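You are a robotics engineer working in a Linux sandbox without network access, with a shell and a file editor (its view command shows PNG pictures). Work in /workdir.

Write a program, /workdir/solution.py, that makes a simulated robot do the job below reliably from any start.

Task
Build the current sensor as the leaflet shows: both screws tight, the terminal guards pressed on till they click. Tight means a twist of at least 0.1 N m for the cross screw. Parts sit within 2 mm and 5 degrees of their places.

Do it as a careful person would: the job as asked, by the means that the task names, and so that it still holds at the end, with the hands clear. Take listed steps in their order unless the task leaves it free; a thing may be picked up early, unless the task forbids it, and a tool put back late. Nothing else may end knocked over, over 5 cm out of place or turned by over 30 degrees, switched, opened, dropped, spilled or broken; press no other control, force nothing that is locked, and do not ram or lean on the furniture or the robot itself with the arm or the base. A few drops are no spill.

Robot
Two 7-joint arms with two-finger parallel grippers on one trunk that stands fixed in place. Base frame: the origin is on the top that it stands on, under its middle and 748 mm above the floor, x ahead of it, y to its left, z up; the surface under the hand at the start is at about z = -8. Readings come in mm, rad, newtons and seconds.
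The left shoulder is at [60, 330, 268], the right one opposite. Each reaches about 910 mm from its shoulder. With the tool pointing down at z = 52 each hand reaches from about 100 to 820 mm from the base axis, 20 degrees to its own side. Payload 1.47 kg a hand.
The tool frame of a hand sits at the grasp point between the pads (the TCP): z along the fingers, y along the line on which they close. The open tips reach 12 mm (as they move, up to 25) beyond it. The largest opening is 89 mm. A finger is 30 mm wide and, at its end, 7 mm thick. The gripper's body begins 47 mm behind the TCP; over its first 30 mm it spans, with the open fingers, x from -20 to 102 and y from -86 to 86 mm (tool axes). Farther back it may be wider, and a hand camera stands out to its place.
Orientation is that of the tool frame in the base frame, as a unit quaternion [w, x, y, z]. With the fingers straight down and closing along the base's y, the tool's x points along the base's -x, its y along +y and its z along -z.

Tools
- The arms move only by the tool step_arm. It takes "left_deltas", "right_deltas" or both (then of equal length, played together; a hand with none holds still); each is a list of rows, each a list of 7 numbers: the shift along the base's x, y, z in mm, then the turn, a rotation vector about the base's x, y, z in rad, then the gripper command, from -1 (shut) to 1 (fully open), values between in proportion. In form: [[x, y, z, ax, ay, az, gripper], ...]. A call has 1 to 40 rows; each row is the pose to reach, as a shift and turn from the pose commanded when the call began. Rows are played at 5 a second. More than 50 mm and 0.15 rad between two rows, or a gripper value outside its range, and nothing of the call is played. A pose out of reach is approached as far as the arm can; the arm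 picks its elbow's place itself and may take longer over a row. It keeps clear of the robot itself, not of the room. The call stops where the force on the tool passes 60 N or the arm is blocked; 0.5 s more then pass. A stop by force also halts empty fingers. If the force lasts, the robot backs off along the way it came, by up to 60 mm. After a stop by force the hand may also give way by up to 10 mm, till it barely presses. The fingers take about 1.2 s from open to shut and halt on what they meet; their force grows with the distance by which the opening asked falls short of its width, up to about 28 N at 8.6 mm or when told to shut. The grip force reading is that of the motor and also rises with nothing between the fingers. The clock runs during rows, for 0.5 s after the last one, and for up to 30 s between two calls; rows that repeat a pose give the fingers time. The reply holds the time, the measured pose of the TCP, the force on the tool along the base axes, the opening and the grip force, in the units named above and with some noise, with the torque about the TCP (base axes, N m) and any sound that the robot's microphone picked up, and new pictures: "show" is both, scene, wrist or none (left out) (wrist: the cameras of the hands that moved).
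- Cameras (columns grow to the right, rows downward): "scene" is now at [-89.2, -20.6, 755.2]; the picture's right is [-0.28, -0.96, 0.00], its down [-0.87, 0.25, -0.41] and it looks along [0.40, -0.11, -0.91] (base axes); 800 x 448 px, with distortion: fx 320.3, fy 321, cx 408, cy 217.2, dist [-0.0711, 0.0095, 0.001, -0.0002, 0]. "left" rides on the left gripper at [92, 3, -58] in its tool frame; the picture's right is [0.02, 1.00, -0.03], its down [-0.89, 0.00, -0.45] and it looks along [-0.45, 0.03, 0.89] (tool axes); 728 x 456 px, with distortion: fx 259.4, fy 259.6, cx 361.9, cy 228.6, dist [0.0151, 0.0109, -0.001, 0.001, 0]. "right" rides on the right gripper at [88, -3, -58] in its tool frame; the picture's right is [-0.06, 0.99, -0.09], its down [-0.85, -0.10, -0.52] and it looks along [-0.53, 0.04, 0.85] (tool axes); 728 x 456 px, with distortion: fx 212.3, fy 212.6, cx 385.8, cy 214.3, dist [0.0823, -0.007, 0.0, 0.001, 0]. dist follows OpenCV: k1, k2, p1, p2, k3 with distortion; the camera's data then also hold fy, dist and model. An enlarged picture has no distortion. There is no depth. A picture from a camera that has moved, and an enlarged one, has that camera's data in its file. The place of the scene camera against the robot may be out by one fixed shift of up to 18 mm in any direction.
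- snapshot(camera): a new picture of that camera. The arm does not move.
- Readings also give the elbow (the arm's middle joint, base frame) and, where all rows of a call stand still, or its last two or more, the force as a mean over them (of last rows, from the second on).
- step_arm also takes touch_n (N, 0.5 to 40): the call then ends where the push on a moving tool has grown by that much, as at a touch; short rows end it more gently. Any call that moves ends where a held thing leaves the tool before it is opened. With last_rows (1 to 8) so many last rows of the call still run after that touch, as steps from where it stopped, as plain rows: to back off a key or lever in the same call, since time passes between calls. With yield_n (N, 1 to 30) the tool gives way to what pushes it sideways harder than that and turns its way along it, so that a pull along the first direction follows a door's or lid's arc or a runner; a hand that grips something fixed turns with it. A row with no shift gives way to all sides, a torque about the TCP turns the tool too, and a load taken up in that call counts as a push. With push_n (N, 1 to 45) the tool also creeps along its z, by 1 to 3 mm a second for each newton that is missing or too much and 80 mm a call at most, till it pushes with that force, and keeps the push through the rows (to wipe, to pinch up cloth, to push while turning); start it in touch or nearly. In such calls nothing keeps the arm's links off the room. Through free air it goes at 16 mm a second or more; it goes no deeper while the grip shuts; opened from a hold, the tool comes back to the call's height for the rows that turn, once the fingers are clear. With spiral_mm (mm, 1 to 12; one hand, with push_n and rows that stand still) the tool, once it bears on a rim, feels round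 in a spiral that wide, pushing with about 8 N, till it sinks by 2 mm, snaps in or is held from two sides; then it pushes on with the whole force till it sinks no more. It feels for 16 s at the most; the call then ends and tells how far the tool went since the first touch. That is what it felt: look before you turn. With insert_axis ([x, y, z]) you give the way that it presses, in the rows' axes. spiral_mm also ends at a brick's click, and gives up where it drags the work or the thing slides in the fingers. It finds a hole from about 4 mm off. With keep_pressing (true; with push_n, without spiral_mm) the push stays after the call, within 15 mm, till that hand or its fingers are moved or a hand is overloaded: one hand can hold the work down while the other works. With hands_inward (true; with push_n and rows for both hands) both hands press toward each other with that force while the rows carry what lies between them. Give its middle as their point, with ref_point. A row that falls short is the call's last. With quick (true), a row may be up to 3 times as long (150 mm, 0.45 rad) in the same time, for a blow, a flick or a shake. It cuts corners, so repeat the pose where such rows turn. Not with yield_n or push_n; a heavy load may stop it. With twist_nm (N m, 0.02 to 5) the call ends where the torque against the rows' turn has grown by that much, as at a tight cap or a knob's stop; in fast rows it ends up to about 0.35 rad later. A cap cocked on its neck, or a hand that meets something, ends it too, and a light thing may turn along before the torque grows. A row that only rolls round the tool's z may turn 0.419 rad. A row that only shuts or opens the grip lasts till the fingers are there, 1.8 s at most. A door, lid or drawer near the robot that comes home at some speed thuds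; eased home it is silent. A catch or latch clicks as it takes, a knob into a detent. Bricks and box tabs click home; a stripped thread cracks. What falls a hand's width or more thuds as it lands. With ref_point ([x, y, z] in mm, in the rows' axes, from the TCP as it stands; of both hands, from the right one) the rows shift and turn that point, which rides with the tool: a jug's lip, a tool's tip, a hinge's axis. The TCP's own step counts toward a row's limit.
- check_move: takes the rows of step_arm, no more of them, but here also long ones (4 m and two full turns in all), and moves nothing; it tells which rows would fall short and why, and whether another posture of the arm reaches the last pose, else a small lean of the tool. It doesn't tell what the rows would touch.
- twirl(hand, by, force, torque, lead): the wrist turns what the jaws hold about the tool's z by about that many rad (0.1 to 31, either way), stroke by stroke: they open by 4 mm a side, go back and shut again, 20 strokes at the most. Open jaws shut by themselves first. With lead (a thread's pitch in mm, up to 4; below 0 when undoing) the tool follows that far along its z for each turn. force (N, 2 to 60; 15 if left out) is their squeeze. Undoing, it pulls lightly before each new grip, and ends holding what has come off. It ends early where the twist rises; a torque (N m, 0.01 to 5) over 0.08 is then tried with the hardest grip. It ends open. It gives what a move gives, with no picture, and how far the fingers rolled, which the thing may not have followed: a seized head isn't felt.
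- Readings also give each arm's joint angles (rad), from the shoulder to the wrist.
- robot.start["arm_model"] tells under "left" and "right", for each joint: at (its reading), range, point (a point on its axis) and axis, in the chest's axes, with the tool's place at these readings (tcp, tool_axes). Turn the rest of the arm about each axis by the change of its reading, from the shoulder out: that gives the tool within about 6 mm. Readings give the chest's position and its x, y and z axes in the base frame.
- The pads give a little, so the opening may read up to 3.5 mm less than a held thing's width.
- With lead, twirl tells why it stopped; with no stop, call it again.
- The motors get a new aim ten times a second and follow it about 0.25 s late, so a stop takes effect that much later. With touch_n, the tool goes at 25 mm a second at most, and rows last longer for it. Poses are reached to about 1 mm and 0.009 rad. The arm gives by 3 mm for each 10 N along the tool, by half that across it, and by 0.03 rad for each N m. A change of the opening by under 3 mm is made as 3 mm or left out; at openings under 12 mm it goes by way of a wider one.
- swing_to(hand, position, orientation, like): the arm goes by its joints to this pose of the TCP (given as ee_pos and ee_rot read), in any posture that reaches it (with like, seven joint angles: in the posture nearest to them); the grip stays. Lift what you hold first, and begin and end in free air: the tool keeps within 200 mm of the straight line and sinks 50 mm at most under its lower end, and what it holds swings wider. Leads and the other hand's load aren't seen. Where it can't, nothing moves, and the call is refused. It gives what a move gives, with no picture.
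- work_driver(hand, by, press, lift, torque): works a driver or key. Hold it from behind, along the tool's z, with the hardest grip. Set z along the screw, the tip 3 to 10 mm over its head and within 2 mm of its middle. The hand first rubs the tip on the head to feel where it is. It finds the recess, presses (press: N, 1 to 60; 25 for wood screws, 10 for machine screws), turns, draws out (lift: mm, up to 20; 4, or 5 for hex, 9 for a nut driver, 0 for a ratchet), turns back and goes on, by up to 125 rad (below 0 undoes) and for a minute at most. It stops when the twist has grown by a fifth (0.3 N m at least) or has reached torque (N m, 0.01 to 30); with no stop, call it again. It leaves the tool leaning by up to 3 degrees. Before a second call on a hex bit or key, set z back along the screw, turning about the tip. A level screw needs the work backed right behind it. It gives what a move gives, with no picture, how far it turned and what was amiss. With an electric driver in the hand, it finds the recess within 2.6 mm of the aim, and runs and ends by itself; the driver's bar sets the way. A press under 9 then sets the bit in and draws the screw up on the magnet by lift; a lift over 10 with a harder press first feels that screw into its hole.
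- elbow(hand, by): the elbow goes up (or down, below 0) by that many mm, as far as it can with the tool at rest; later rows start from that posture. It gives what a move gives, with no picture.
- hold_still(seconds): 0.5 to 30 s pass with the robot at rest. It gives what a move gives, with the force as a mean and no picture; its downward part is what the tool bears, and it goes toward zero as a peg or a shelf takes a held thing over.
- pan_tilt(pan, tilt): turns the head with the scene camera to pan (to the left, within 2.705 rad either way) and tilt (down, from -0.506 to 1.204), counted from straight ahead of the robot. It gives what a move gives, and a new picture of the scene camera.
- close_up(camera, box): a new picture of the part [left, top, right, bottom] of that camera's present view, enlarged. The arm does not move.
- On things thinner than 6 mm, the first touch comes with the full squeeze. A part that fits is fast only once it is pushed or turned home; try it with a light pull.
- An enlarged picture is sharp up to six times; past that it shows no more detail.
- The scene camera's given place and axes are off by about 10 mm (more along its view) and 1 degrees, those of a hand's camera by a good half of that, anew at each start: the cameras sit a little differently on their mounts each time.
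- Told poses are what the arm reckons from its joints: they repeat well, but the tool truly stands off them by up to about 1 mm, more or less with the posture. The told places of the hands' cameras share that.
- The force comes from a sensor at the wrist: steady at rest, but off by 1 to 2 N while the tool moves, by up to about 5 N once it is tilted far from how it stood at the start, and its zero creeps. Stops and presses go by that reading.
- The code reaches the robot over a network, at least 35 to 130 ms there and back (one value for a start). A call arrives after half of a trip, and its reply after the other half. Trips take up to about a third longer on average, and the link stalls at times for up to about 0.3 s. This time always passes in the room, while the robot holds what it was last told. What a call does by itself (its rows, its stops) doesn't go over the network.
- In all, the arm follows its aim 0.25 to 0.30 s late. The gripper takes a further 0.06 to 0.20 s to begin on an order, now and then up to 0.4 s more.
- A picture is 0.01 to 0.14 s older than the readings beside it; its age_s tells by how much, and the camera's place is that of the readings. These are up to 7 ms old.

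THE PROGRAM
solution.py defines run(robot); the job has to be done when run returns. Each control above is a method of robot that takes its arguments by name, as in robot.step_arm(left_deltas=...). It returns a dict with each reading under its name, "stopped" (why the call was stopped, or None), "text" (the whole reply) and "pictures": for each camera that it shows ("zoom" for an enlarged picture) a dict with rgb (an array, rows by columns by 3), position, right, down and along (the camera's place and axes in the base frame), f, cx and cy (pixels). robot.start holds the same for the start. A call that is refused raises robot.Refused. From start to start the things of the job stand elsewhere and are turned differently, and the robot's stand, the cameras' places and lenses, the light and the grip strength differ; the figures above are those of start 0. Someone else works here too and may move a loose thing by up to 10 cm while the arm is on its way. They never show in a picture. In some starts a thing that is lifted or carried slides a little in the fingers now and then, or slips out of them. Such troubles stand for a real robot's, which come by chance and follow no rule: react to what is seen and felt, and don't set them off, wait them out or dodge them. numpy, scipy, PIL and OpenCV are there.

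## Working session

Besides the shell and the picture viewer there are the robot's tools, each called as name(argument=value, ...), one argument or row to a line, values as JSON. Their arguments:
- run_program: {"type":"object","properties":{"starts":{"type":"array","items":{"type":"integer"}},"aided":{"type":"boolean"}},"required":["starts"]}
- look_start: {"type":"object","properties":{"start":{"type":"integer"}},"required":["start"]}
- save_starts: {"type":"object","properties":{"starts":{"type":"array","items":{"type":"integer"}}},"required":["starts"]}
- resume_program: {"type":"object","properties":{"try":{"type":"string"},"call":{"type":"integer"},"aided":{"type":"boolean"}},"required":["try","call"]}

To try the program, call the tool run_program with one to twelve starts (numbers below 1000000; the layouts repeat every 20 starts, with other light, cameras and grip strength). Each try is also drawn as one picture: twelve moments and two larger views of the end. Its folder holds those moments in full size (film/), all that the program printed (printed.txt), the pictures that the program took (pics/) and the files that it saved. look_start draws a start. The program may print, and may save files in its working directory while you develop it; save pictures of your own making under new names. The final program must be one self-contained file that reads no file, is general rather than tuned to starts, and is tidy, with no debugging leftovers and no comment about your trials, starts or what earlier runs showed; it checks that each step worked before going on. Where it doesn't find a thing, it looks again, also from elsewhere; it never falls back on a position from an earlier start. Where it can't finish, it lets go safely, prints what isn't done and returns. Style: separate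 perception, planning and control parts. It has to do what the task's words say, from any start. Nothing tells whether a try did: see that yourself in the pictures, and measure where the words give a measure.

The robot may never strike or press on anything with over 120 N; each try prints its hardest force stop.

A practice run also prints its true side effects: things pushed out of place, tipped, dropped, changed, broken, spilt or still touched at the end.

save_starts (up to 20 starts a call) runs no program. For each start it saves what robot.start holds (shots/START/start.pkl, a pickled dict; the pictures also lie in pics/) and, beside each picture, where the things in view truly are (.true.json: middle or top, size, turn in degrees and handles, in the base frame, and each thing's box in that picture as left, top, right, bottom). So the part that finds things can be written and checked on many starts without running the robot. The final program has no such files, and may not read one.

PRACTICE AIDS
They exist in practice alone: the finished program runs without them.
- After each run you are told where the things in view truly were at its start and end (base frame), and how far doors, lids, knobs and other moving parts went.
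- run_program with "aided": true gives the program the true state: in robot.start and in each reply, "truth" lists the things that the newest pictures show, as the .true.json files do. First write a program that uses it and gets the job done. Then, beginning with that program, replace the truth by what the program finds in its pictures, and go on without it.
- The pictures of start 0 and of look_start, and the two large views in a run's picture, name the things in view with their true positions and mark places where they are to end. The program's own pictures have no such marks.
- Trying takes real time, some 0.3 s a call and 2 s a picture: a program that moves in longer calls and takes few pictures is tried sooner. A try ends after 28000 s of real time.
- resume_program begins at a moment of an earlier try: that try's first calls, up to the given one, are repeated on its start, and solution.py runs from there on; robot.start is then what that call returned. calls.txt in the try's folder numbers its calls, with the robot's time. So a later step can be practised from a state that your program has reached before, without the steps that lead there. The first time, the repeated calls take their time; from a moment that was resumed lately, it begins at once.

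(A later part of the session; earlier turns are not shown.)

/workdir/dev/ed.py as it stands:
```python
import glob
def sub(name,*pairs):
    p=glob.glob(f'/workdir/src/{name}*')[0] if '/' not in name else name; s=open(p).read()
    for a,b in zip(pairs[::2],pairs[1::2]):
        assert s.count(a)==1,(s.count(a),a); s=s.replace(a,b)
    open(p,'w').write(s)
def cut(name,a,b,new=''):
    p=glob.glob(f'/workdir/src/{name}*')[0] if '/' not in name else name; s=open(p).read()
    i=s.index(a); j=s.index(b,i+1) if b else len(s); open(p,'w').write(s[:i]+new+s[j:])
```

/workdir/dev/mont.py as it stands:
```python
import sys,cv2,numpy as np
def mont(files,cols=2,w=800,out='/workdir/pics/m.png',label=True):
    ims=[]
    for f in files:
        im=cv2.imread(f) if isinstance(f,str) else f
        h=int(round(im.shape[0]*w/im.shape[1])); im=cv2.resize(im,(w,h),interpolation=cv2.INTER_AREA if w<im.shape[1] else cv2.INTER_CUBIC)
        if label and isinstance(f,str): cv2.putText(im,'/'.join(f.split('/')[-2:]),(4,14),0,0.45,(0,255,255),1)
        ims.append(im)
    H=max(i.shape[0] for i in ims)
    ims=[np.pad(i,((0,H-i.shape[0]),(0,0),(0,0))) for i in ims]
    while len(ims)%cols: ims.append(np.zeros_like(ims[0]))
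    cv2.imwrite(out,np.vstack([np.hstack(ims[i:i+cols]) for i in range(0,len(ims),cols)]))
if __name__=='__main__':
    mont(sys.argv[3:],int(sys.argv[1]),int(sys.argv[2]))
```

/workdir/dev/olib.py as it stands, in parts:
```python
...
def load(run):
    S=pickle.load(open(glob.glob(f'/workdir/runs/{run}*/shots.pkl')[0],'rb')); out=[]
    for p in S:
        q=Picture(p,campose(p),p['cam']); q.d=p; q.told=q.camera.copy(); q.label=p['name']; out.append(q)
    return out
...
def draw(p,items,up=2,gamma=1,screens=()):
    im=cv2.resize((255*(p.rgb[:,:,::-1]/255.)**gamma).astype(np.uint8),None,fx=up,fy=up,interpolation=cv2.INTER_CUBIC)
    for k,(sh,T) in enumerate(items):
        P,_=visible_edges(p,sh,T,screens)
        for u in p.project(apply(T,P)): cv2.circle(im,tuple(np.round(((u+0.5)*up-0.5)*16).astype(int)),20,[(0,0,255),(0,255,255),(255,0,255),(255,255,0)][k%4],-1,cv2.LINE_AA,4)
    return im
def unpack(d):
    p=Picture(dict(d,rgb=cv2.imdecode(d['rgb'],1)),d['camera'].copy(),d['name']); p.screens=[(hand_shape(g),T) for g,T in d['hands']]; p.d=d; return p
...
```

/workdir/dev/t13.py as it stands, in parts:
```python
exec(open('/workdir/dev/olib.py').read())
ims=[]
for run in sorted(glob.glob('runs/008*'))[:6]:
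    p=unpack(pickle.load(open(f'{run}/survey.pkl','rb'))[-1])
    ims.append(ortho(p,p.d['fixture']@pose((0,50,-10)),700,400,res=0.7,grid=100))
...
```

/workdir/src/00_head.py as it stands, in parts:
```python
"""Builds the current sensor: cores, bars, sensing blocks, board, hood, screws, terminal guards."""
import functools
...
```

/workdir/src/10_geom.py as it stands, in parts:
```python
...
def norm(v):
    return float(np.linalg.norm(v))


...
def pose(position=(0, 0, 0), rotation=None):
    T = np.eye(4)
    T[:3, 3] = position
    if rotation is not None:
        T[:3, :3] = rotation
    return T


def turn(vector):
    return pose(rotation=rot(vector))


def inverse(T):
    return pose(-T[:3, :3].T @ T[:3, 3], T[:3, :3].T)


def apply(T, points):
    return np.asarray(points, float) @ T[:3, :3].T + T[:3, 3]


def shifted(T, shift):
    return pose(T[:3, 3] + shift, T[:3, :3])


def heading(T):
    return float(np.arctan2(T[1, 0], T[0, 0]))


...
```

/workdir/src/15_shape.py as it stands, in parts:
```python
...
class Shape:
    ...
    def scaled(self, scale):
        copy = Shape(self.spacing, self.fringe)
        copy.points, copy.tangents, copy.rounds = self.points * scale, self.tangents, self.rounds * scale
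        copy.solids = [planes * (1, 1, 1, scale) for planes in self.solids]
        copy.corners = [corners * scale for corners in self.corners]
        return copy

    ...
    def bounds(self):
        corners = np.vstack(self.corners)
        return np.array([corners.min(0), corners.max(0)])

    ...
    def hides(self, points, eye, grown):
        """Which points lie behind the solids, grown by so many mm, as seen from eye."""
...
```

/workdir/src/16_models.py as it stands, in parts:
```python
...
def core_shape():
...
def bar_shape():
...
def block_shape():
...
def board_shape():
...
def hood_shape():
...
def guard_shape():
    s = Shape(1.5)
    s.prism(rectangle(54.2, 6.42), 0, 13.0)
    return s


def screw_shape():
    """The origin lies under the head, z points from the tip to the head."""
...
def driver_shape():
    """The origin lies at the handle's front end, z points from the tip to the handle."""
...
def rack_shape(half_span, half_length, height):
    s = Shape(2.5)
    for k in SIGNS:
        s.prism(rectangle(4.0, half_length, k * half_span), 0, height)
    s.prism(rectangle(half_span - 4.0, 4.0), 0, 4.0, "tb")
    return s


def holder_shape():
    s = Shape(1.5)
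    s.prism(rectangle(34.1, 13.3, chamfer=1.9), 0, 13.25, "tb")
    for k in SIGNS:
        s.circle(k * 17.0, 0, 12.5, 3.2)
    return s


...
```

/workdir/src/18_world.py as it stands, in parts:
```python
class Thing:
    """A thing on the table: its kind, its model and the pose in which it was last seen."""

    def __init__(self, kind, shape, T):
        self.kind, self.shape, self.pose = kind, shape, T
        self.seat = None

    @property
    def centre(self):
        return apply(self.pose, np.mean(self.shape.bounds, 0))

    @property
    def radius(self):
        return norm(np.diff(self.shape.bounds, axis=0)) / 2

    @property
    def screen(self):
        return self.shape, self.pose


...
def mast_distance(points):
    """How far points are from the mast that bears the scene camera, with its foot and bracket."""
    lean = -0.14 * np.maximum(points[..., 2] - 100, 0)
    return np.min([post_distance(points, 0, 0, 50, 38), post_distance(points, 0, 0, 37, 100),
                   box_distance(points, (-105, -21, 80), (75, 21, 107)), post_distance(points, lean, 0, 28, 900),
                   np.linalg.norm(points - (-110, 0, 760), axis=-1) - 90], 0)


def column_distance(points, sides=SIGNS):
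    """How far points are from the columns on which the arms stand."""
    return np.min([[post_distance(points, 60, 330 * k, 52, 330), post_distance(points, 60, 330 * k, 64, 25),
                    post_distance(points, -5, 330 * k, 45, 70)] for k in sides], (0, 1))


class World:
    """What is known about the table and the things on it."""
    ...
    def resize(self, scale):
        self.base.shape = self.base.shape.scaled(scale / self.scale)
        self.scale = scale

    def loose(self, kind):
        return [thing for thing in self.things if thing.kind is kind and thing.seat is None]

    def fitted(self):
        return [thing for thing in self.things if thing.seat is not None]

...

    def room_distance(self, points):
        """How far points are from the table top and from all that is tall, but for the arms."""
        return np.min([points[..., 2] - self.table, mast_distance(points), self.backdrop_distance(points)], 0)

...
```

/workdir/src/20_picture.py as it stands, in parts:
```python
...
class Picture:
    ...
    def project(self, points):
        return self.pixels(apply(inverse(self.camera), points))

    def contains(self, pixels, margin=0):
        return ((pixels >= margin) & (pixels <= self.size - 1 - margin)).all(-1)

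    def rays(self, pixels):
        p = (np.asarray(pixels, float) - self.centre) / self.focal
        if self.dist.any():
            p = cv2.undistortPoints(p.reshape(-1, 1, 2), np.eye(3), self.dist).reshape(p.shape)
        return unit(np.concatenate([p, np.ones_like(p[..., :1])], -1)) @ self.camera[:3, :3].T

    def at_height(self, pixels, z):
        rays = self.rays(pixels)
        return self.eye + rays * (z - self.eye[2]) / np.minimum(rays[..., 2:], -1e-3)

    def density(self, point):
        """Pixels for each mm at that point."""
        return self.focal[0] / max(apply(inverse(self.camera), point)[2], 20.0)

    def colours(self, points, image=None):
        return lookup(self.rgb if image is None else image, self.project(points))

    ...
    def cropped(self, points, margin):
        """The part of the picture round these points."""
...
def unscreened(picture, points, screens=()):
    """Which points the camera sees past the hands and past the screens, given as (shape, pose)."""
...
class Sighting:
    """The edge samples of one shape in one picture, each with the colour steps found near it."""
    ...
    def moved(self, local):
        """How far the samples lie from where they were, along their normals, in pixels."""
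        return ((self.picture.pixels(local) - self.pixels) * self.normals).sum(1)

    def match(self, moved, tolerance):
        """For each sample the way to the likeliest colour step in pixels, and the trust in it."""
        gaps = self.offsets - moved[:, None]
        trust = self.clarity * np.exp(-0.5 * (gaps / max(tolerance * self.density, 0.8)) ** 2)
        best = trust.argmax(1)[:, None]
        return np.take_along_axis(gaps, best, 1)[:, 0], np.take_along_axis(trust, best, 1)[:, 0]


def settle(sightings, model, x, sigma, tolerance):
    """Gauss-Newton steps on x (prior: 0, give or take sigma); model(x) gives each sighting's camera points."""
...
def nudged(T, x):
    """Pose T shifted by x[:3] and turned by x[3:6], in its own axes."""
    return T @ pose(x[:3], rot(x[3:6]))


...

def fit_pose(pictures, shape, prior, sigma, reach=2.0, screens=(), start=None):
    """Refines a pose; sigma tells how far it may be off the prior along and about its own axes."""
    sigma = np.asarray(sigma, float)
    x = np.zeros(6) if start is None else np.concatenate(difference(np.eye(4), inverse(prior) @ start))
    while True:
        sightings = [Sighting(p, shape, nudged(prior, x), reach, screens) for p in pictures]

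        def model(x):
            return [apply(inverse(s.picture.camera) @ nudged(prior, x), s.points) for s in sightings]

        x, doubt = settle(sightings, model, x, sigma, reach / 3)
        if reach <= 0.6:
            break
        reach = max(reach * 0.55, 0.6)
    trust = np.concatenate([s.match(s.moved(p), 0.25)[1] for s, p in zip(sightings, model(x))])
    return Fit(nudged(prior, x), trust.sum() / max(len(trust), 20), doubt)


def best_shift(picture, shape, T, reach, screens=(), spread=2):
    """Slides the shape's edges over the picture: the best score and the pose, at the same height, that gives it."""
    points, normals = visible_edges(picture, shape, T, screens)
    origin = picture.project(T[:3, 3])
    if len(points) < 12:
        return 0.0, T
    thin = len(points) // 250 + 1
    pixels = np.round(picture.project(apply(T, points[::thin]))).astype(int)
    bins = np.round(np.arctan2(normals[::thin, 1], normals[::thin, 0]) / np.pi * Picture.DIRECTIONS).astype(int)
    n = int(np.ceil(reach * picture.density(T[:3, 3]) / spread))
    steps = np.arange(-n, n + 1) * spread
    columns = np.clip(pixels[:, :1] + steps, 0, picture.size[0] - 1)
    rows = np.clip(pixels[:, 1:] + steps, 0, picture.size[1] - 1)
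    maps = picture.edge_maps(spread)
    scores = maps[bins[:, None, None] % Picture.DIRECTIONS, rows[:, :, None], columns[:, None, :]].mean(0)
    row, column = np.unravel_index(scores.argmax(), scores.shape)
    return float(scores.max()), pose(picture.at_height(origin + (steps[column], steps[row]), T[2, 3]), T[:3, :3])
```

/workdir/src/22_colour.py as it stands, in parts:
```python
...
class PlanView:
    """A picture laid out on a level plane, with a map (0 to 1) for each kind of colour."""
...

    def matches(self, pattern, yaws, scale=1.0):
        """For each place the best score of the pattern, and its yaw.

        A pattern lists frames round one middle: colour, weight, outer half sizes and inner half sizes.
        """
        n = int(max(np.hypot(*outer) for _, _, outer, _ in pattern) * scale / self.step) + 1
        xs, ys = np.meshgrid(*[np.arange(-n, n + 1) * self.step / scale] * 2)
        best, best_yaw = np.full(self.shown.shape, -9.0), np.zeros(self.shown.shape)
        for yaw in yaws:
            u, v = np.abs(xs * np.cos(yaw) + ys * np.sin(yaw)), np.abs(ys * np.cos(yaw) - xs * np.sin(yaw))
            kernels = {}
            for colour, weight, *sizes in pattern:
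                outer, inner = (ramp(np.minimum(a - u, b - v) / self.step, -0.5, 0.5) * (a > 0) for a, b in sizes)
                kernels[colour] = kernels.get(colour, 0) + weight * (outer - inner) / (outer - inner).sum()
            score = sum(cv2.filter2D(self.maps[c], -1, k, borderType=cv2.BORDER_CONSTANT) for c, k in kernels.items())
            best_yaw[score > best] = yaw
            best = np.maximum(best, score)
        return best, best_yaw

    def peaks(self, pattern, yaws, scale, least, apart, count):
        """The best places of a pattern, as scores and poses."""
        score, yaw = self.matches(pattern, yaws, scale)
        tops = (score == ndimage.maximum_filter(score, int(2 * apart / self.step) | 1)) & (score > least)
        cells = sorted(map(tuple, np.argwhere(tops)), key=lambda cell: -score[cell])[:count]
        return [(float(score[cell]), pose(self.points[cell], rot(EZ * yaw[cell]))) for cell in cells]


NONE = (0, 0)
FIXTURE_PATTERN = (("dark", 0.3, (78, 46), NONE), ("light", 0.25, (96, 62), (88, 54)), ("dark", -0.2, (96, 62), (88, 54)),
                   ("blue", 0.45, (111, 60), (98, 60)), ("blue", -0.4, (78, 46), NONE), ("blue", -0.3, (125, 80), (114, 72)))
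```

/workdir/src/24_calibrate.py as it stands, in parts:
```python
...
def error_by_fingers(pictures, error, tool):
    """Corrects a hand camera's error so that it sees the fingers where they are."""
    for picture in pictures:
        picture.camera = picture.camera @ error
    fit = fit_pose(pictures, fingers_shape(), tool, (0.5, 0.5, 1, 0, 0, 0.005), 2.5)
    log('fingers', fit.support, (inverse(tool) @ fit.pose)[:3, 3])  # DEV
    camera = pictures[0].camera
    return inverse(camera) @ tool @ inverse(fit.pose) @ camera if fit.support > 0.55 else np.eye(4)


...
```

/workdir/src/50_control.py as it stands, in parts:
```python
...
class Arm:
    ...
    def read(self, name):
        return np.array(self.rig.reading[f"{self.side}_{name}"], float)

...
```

View /workdir/pics/m.png

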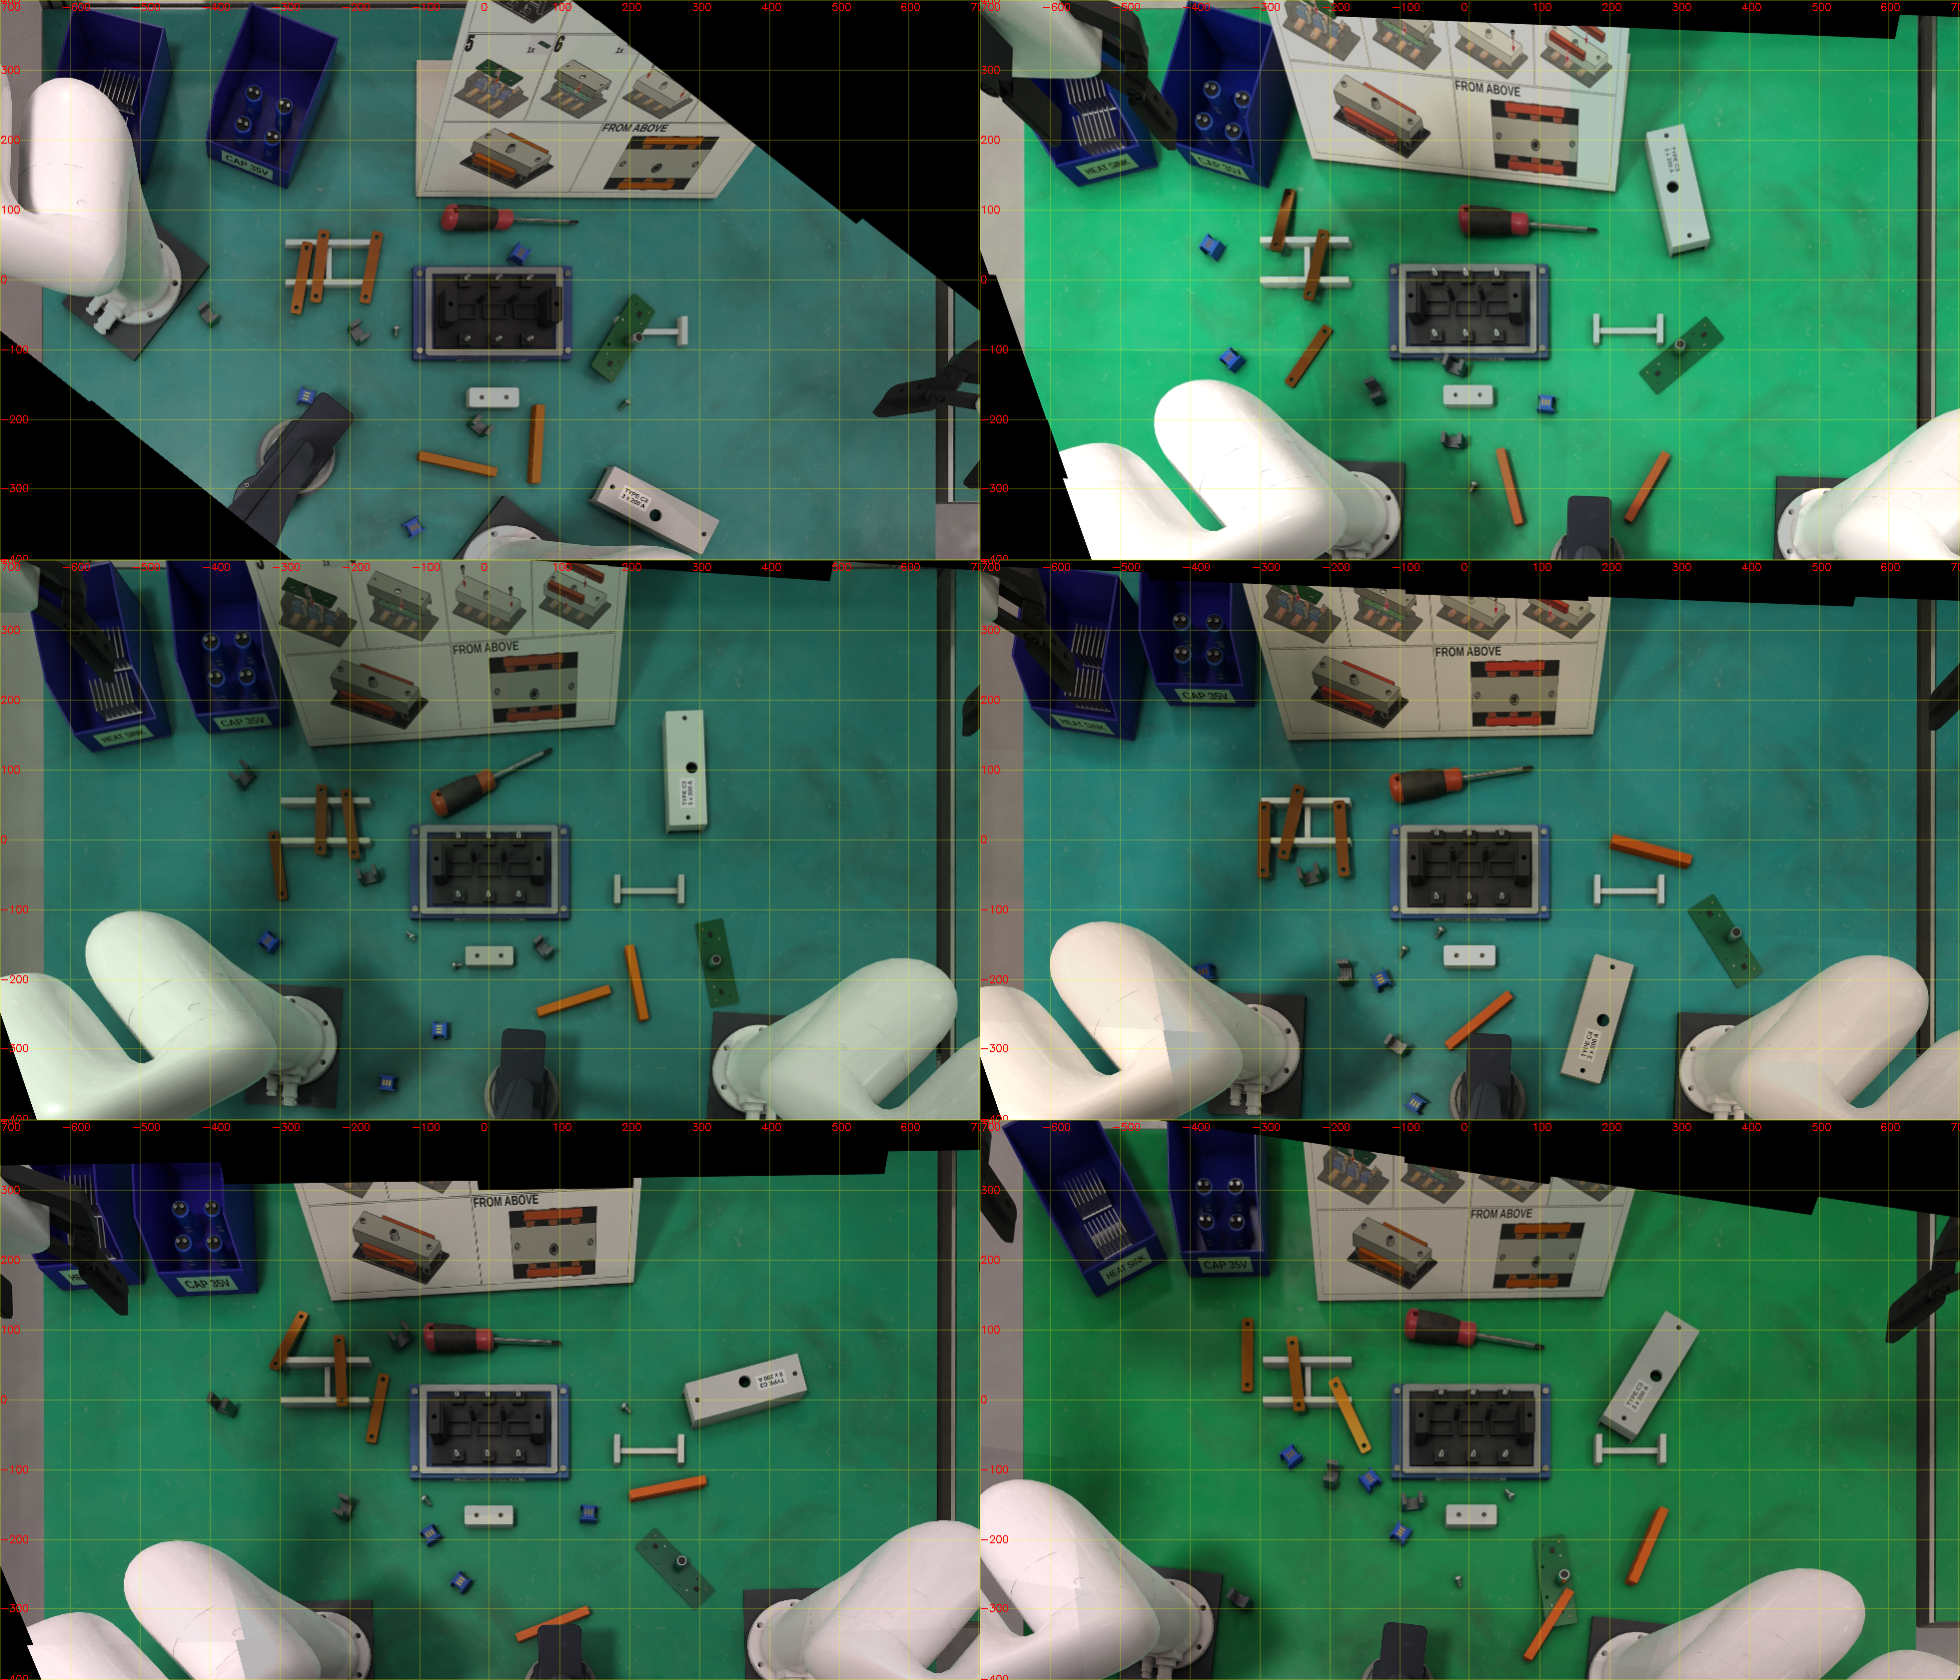

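```bash
cd /workdir && cat > src/17_kinds.py <<'E'
NONE = (0, 0)
HALF_TURN = turn(np.pi * EZ)


class Kind:
    """A kind of thing: its model, how it looks from above and how it may lie.

    A pattern lists frames round one middle: colour, weight, outer half sizes and inner half sizes.
    A rest is a height and a turn; odd rests are those of a thing that has tumbled.
    """

    def __init__(self, name, count, shape, pattern, rests=((0, (0, 0, 0)),), odd_rests=(), same=(HALF_TURN,), part=True):
        self.name, self.count, self.shape, self.pattern, self.part = name, count, shape, pattern, part
        self.rests, self.odd_rests = rests, odd_rests
        self.symmetries = [np.eye(4), *same]
        self.small = np.ptp(shape.bounds, axis=0).max() < 40


def rack_kind(name, half_span, half_length, height):
    rails = (half_span + 4, half_length), (half_span - 4, 99)
    pattern = (("light", 1.2, *rails), ("light", -0.6, (half_span - 8, half_length), (99, 8)),
               ("light", -0.6, (half_span + 18, half_length + 14), (half_span + 10, half_length + 6)))
    return Kind(name, 1, rack_shape(half_span, half_length, height), pattern, part=False)


QUARTER = np.pi / 2
ON_OTHER_FACES = [(0, k * QUARTER * EX) for k in (1, 2)] + [(0, QUARTER * EY)]
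CORE = Kind("core", 3, core_shape(),
            (("other", 1, (11, 8), NONE), ("other", -0.7, (31, 28), (23, 20)), ("blue", -1, (11, 8), NONE),
             ("warm", -1, (11, 8), NONE), ("light", -0.35, (11, 8), NONE)), odd_rests=ON_OTHER_FACES)
BAR = Kind("bar", 3, bar_shape(), (("warm", 1, (47, 5), NONE), ("warm", -0.6, (60, 15), (53, 10))),
           [(0, 0 * EY), (12, 0 * EY), (0, 0.13 * EY), (0, -0.13 * EY), (0, 0.21 * EY), (0, -0.21 * EY)],
           [(0, k * angle * EX) for k in SIGNS for angle in (0.6, 0.95)] + [(0, QUARTER * EX)],
           (HALF_TURN, turn(np.pi * EX), turn(np.pi * EY)))
BLOCK = Kind("sensing block", 3, block_shape(), (("blue", 1.1, (11, 9), NONE), ("blue", -1, (27, 25), (20, 18))),
             odd_rests=ON_OTHER_FACES)
BOARD = Kind("board", 1, board_shape(), (("laminate", 1.2, (60, 19), NONE), ("laminate", -1, (71, 29), (65, 23))),
             [(0, 0 * EY), (4, 0 * EY), (10, 0 * EY)] + [(0, k * v) for k in SIGNS for v in (0.1 * EY, 0.17 * EX)],
             same=())
HOOD = Kind("hood", 1, hood_shape(), (("light", 1, (78, 24), NONE), ("light", -0.9, (100, 46), (92, 38))), same=())
SCREW = Kind("screw", 2, screw_shape(),
             (("other", 1.1, (4, 4), NONE), ("other", -0.8, (16, 16), (11, 11)), ("blue", -1, (4, 4), NONE),
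              ("warm", -1, (4, 4), NONE)), [(0, 1.32 * EY)], [(0, np.pi * EY)], same=())
GUARD = Kind("terminal guard", 2, guard_shape(), (("warm", 1, (52, 6), NONE), ("warm", -0.6, (66, 19), (59, 13))),
             odd_rests=[(0, k * 0.11 * EY) for k in SIGNS] + [(10, 0 * EY)])
DRIVER = Kind("screwdriver", 1, driver_shape(),
              (("dark", 0.5, (28, 11), NONE), ("warm", 0.7, (50, 8), (34, 99)), ("warm", -1, (25, 11), NONE)),
              [(0, QUARTER * EY)], same=(), part=False)
HOLDER = Kind("screw holder", 1, holder_shape(), (("light", 1, (32, 12), NONE), ("light", -1.5, (47, 27), (40, 20))),
              part=False)
KINDS = (rack_kind("bar rack", 28.1, 62.2, 12.0), rack_kind("board rack", 45.1, 20.0, 10.0), HOLDER, DRIVER,
         HOOD, BOARD, GUARD, BAR, BLOCK, CORE, SCREW)
FIXTURE_PATTERN = (("dark", 0.3, (78, 46), NONE), ("blue", -0.4, (78, 46), NONE), ("light", 0.25, (96, 62), (88, 54)),
                   ("dark", -0.2, (96, 62), (88, 54)), ("blue", 0.45, (111, 60), (98, 60)),
                   ("blue", -0.3, (125, 80), (114, 72)))
E
cat > src/26_recognise.py <<'E'
def resting_pose(kind, shape, rest, place, yaw):
    """The pose of a thing that lies in this way at a place on the table."""
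    height, spin = rest
    T = pose(rotation=rot(EZ * yaw) @ rot(spin))
    corners = apply(T, np.vstack(shape.corners))
    middle = apply(T, (0, 0, 52) if kind is DRIVER else shape.bounds.mean(0))
    return shifted(T, place - (middle[0], middle[1], corners[:, 2].min() - height))


def best_fit(pictures, kind, world, pixel, yaw, rests, screens):
    """Tries the ways in which a thing could lie at a pixel of the first picture."""
    shape, picture = world.shape(kind), pictures[0]
    period = np.pi if len(kind.symmetries) > 1 and rests is kind.rests else 2 * np.pi
    if kind.small:
        yaws = np.arange(0, period, np.pi / 12)
    else:
        yaws = [yaw + flip + spin for flip in np.arange(0, period, np.pi) for spin in (-0.05, 0, 0.05)]
    spread = int(np.clip(1.3 * picture.density(picture.at_height(pixel, world.table)), 2, 12))
    guesses = []
    for rest, angle in itertools.product(rests, yaws):
        T = resting_pose(kind, shape, rest, world.table * EZ, angle)
        place = picture.at_height(pixel, apply(T, shape.bounds.mean(0))[2])
        guesses.append(best_shift(picture, shape, shifted(T, place * (1, 1, 0)), 8, spread=spread))
    guesses.sort(key=first, reverse=True)
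    free = len(rests) > 1
    sigma = (4, 4, 3 if free else 1, *[0.05 if free else 0.01] * 2, 0.2)
    return max((fit_pose(pictures, shape, T, sigma, 2.5, screens) for _, T in guesses[:3]), key=lambda fit: fit.support)


def recognise(pictures, world, low, high, kinds=KINDS):
    """The things that the first picture shows between two corners of the table; more pictures add depth."""
    view = PlanView(pictures[0], low, high, world.table + 7, 2.0)
    view.blank(world.fixture, world.base, *world.fitted())
    found = []
    for kind in kinds:
        shape, radius = world.shape(kind), norm(np.ptp(kind.shape.bounds, axis=0)) / 2
        yaws = np.arange(0, np.pi, np.pi / (2 if kind.small else 36))
        spots = view.peaks(kind.pattern, yaws, world.scale if kind.part else 1.0, 0.35, min(radius, 12), 60)
        spots = [(score, T) for score, T in spots if world.is_open(T[:3, 3]) and unscreened(pictures[0], T[None, :3, 3])[0]]
        tried = 0
        for score, T in spots:
            sure = [thing for thing in found if thing.trust > SURE]
            if any(t.shape.hides(apply(inverse(t.pose), T[None, :3, 3] - 7 * EZ), apply(inverse(t.pose), pictures[0].eye), 1.5)[0]
                   for t in sure if t.kind is kind or kind.small):
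                continue
            tried += 1
            if tried > 3 * kind.count + 2 or sum(thing.kind is kind for thing in sure) >= kind.count:
                break
            crops = [p.cropped(T[None, :3, 3], (1.6 if kind is DRIVER else 1.1) * radius + 16) for p in pictures]
            screens = [t.screen for t in [world.fixture, world.base, *sure] if t.kind is None or not t.kind.small
                       and kind.small and norm(t.centre - T[:3, 3]) < t.radius + radius]
            pixel = crops[0].project(T[:3, 3])
            fit = best_fit(crops, kind, world, pixel, heading(T), kind.rests, screens)
            if fit.support < SURE and kind.odd_rests and score > 0.55:
                odd = best_fit(crops, kind, world, pixel, heading(T), kind.odd_rests, screens)
                fit = odd if odd.support > fit.support + 0.08 else fit
            found.append(Thing(kind, shape, fit.pose, fit.support * min(score + 0.35, 1)))
            found[-1].note = score, fit.support  # DEV
    return found
E
cd dev; python3 - <<'E'
from ed import *
cut('22','\n\nNONE = (0, 0)',None,'')
sub('22',"""        \"\"\"For each place the best score of the pattern, and its yaw.

        A pattern lists frames round one middle: colour, weight, outer half sizes and inner half sizes.
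        \"\"\"
""","""        \"\"\"For each place the best score of the pattern, and its yaw.\"\"\"
""","""                kernels[colour] = kernels.get(colour, 0) + weight * (outer - inner) / (outer - inner).sum()
""","""                frame = np.maximum(outer - inner, 0)
                kernels[colour] = kernels.get(colour, 0) + weight * frame / frame.sum()
""","    def matches(self","""    def blank(self, *things):
        \"\"\"Takes what these things cover out of the colour maps.\"\"\"
        for thing in things:
            for corners in thing.shape.corners:
                shadow = self.picture.at_height(self.picture.project(apply(thing.pose, corners)), self.z)
                cells = cv2.convexHull(np.round((shadow - self.points[0, 0])[:, :2] / self.step).astype(np.int32))
                for values in self.maps.values():
                    cv2.fillConvexPoly(values, cells, 0)

    def matches(self""")
sub('22',"""                shadow = self.picture.at_height(self.picture.project(apply(thing.pose, corners)), self.z)
""","""                rays = apply(thing.pose, corners) - self.picture.eye
                shadow = self.picture.eye + rays * (self.z - self.picture.eye[2]) / np.minimum(rays[:, 2:], -1)
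""")
sub('18',"""    def __init__(self, kind, shape, T):
        self.kind, self.shape, self.pose = kind, shape, T
""","""    def __init__(self, kind, shape, T, trust=1.0):
        self.kind, self.shape, self.pose, self.trust = kind, shape, T, trust
""","class Thing:","SURE, LIKELY = 0.55, 0.33\n\n\nclass Thing:",
"    def loose(self","""    def shape(self, kind):
        return kind.shape.scaled(self.scale if kind.part else 1.0)

    def loose(self""","    def room_distance(","""    def is_open(self, point):
        \"\"\"Whether a part could lie at this point of the table.\"\"\"
        x, y, _ = apply(inverse(self.fixture.pose), point)
        return min(mast_distance(point), column_distance(point)) > 3 and abs(x) < 625 and y < 400

    def room_distance(""")
cut('20','def fit_pose','def best_shift','''def fit_pose(pictures, shape, prior, sigma, reach=2.0, screens=(), frame=None):
    """Refines a pose; sigma tells how far it may be off along and about the axes of frame (else: of the base)."""
    frame = pose(apply(prior, shape.bounds.mean(0))) if frame is None else frame
    inside, x = inverse(frame) @ prior, np.zeros(6)
    while True:
        sightings = [Sighting(p, shape, nudged(frame, x) @ inside, reach, screens) for p in pictures]

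        def model(x):
            return [apply(inverse(s.picture.camera) @ nudged(frame, x) @ inside, s.points) for s in sightings]

        x, doubt = settle(sightings, model, x, np.asarray(sigma, float), reach / 3)
        if reach <= 0.6:
            break
        reach = max(reach * 0.55, 0.6)
    trust = np.concatenate([s.match(s.moved(p), 0.25)[1] for s, p in zip(sightings, model(x))])
    return Fit(nudged(frame, x) @ inside, trust.sum() / max(len(trust), 20), doubt)


''')
sub('24',"(0.5, 0.5, 1, 0, 0, 0.005), 2.5)","(0.5, 0.5, 1, 0, 0, 0.005), 2.5, frame=tool)")
E
cd ..; cat > dev/t14.py <<'E'
exec(open('/workdir/dev/olib.py').read())
NAMES={'core':'steel core','bar':'copper bar','sensing block':'sensing block','board':'long circuit board','hood':'sensor hood','screw':'cross screw','terminal guard':'terminal guard','screwdriver':'cross screwdriver'}
from collections import defaultdict
TP=defaultdict(list);FP=defaultdict(list);MISS=defaultdict(list); bad=[]
def snap(p,c,text,t=None):
    q=p.cropped(np.array([c]),35 if t is None or t.kind.small else 85); im=draw(q,[(t.shape,t.pose)] if t else [],3); im=cv2.resize(im,(240,240),interpolation=cv2.INTER_AREA); cv2.putText(im,text,(2,12),0,0.42,(0,255,255),1); bad.append(im)
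for run in sorted(glob.glob('runs/008*')):
    D=pickle.load(open(f'{run}/survey.pkl','rb')); truth={(x['name'],tuple(x['centre'])):x for d in D for x in (d['truth'] or [])}
    for d in D:
        if d['label']!='mosaic' or (d['name']=='scene')!=(sys.argv[1]=='scene'): continue
        p=unpack(d); w=World(); w.resize(d['scale']); w.fixture.pose=d['fixture']; w.base.pose=d['base']; w.table=d['fixture'][2,3]-10
        t0=time.time(); c=d.get('tool',np.eye(4))[:2,3]
        lo,hi=((-80,-660),(700,660)) if p.name=='scene' else (c-(330,290),c+(250,290))
        F=recognise([p],w,lo,hi); dt=time.time()-t0; hit=set()
        for t in F:
            k=[k for k in truth if k[0]==NAMES.get(t.kind.name) and norm((np.array(k[1])-t.centre)[:2])<9]
            if not t.kind.part and t.kind is not DRIVER: k=[t.kind.name] if norm(apply(inverse(w.fixture.pose),t.centre)[:2]-{'bar rack':(-230,70),'board rack':(225,-25),'screw holder':(0,-120)}[t.kind.name])<6 else []
            (TP if k else FP)[t.kind.name].append(round(t.trust,2)); hit|=set(k)
            if (k and t.trust<0.42) or (not k and t.trust>0.42): snap(p,t.centre,f"{'TP' if k else 'FP'} {run[-3:]} {t.kind.name[:9]} {t.note[0]:.2f} {t.note[1]:.2f}",t)
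        for k in truth:
            c=np.array(k[1])
            if k[0] in NAMES.values() and k not in hit and p.contains(p.project(c),20) and (c[:2]>np.add(lo,20)).all() and (c[:2]<np.add(hi,-20)).all() and unscreened(p,c[None])[0] and p.colours(c).any(): MISS[k[0]].append(run[-3:]); snap(p,c,f'MISS {run[-3:]} {k[0]}')
    print(run[-3:],round(dt,1),end='; ')
print()
for k in KINDS: print(k.name,'TP',len(TP[k.name]),np.sort(TP[k.name])[:5],np.median(TP[k.name]),'FP',np.sort(FP[k.name])[::-1][:6])
print(dict(MISS)); mont(bad[:40],8,240)
E
python3 dev/t14.py scene
```

```text
100 7.3; 106 9.1; 109 8.8; 110 9.0; 112 8.2; 113 8.3; 117 10.1; 118 8.8; 
bar rack TP 8 [0.63 0.63 0.67 0.71 0.73] 0.72 FP []
board rack TP 7 [0.55 0.76 0.77 0.83 0.85] 0.83 FP [0.26 0.26 0.24 0.24 0.2  0.2 ]
screw holder TP 8 [0.59 0.63 0.64 0.64 0.74] 0.69 FP []
screwdriver TP 4 [0.31 0.34 0.45 0.59] 0.395 FP [0.59 0.52 0.48 0.45 0.28 0.27]
hood TP 7 [0.89 0.92 0.93 0.95 0.95] 0.95 FP [0.5  0.5  0.39 0.27 0.08]
board TP 7 [0.73 0.76 0.79 0.81 0.82] 0.81 FP [0.86]
terminal guard TP 15 [0.56 0.61 0.69 0.75 0.76] 0.79 FP [0.6  0.52]
bar TP 12 [0.76 0.8  0.87 0.9  0.91] 0.925 FP [0.84 0.8  0.8  0.78 0.76 0.72]
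sensing block TP 18 [0.63 0.72 0.72 0.75 0.79] 0.815 FP [0.71 0.58 0.58 0.56 0.56 0.55]
core TP 24 [0.74 0.78 0.81 0.83 0.83] 0.855 FP [0.2]
screw TP 15 [0.55 0.58 0.58 0.6  0.62] 0.67 FP [0.44 0.43 0.35 0.21 0.16 0.15]
{'copper bar': ['100', '100', '106', '106', '109', '109', '110', '110', '113', '117', '118', '118'], 'sensing block': ['100', '112', '113', '117', '117', '117'], 'long circuit board': ['106'], 'cross screw': ['106'], 'terminal guard': ['112'], 'sensor hood': ['117']}
```

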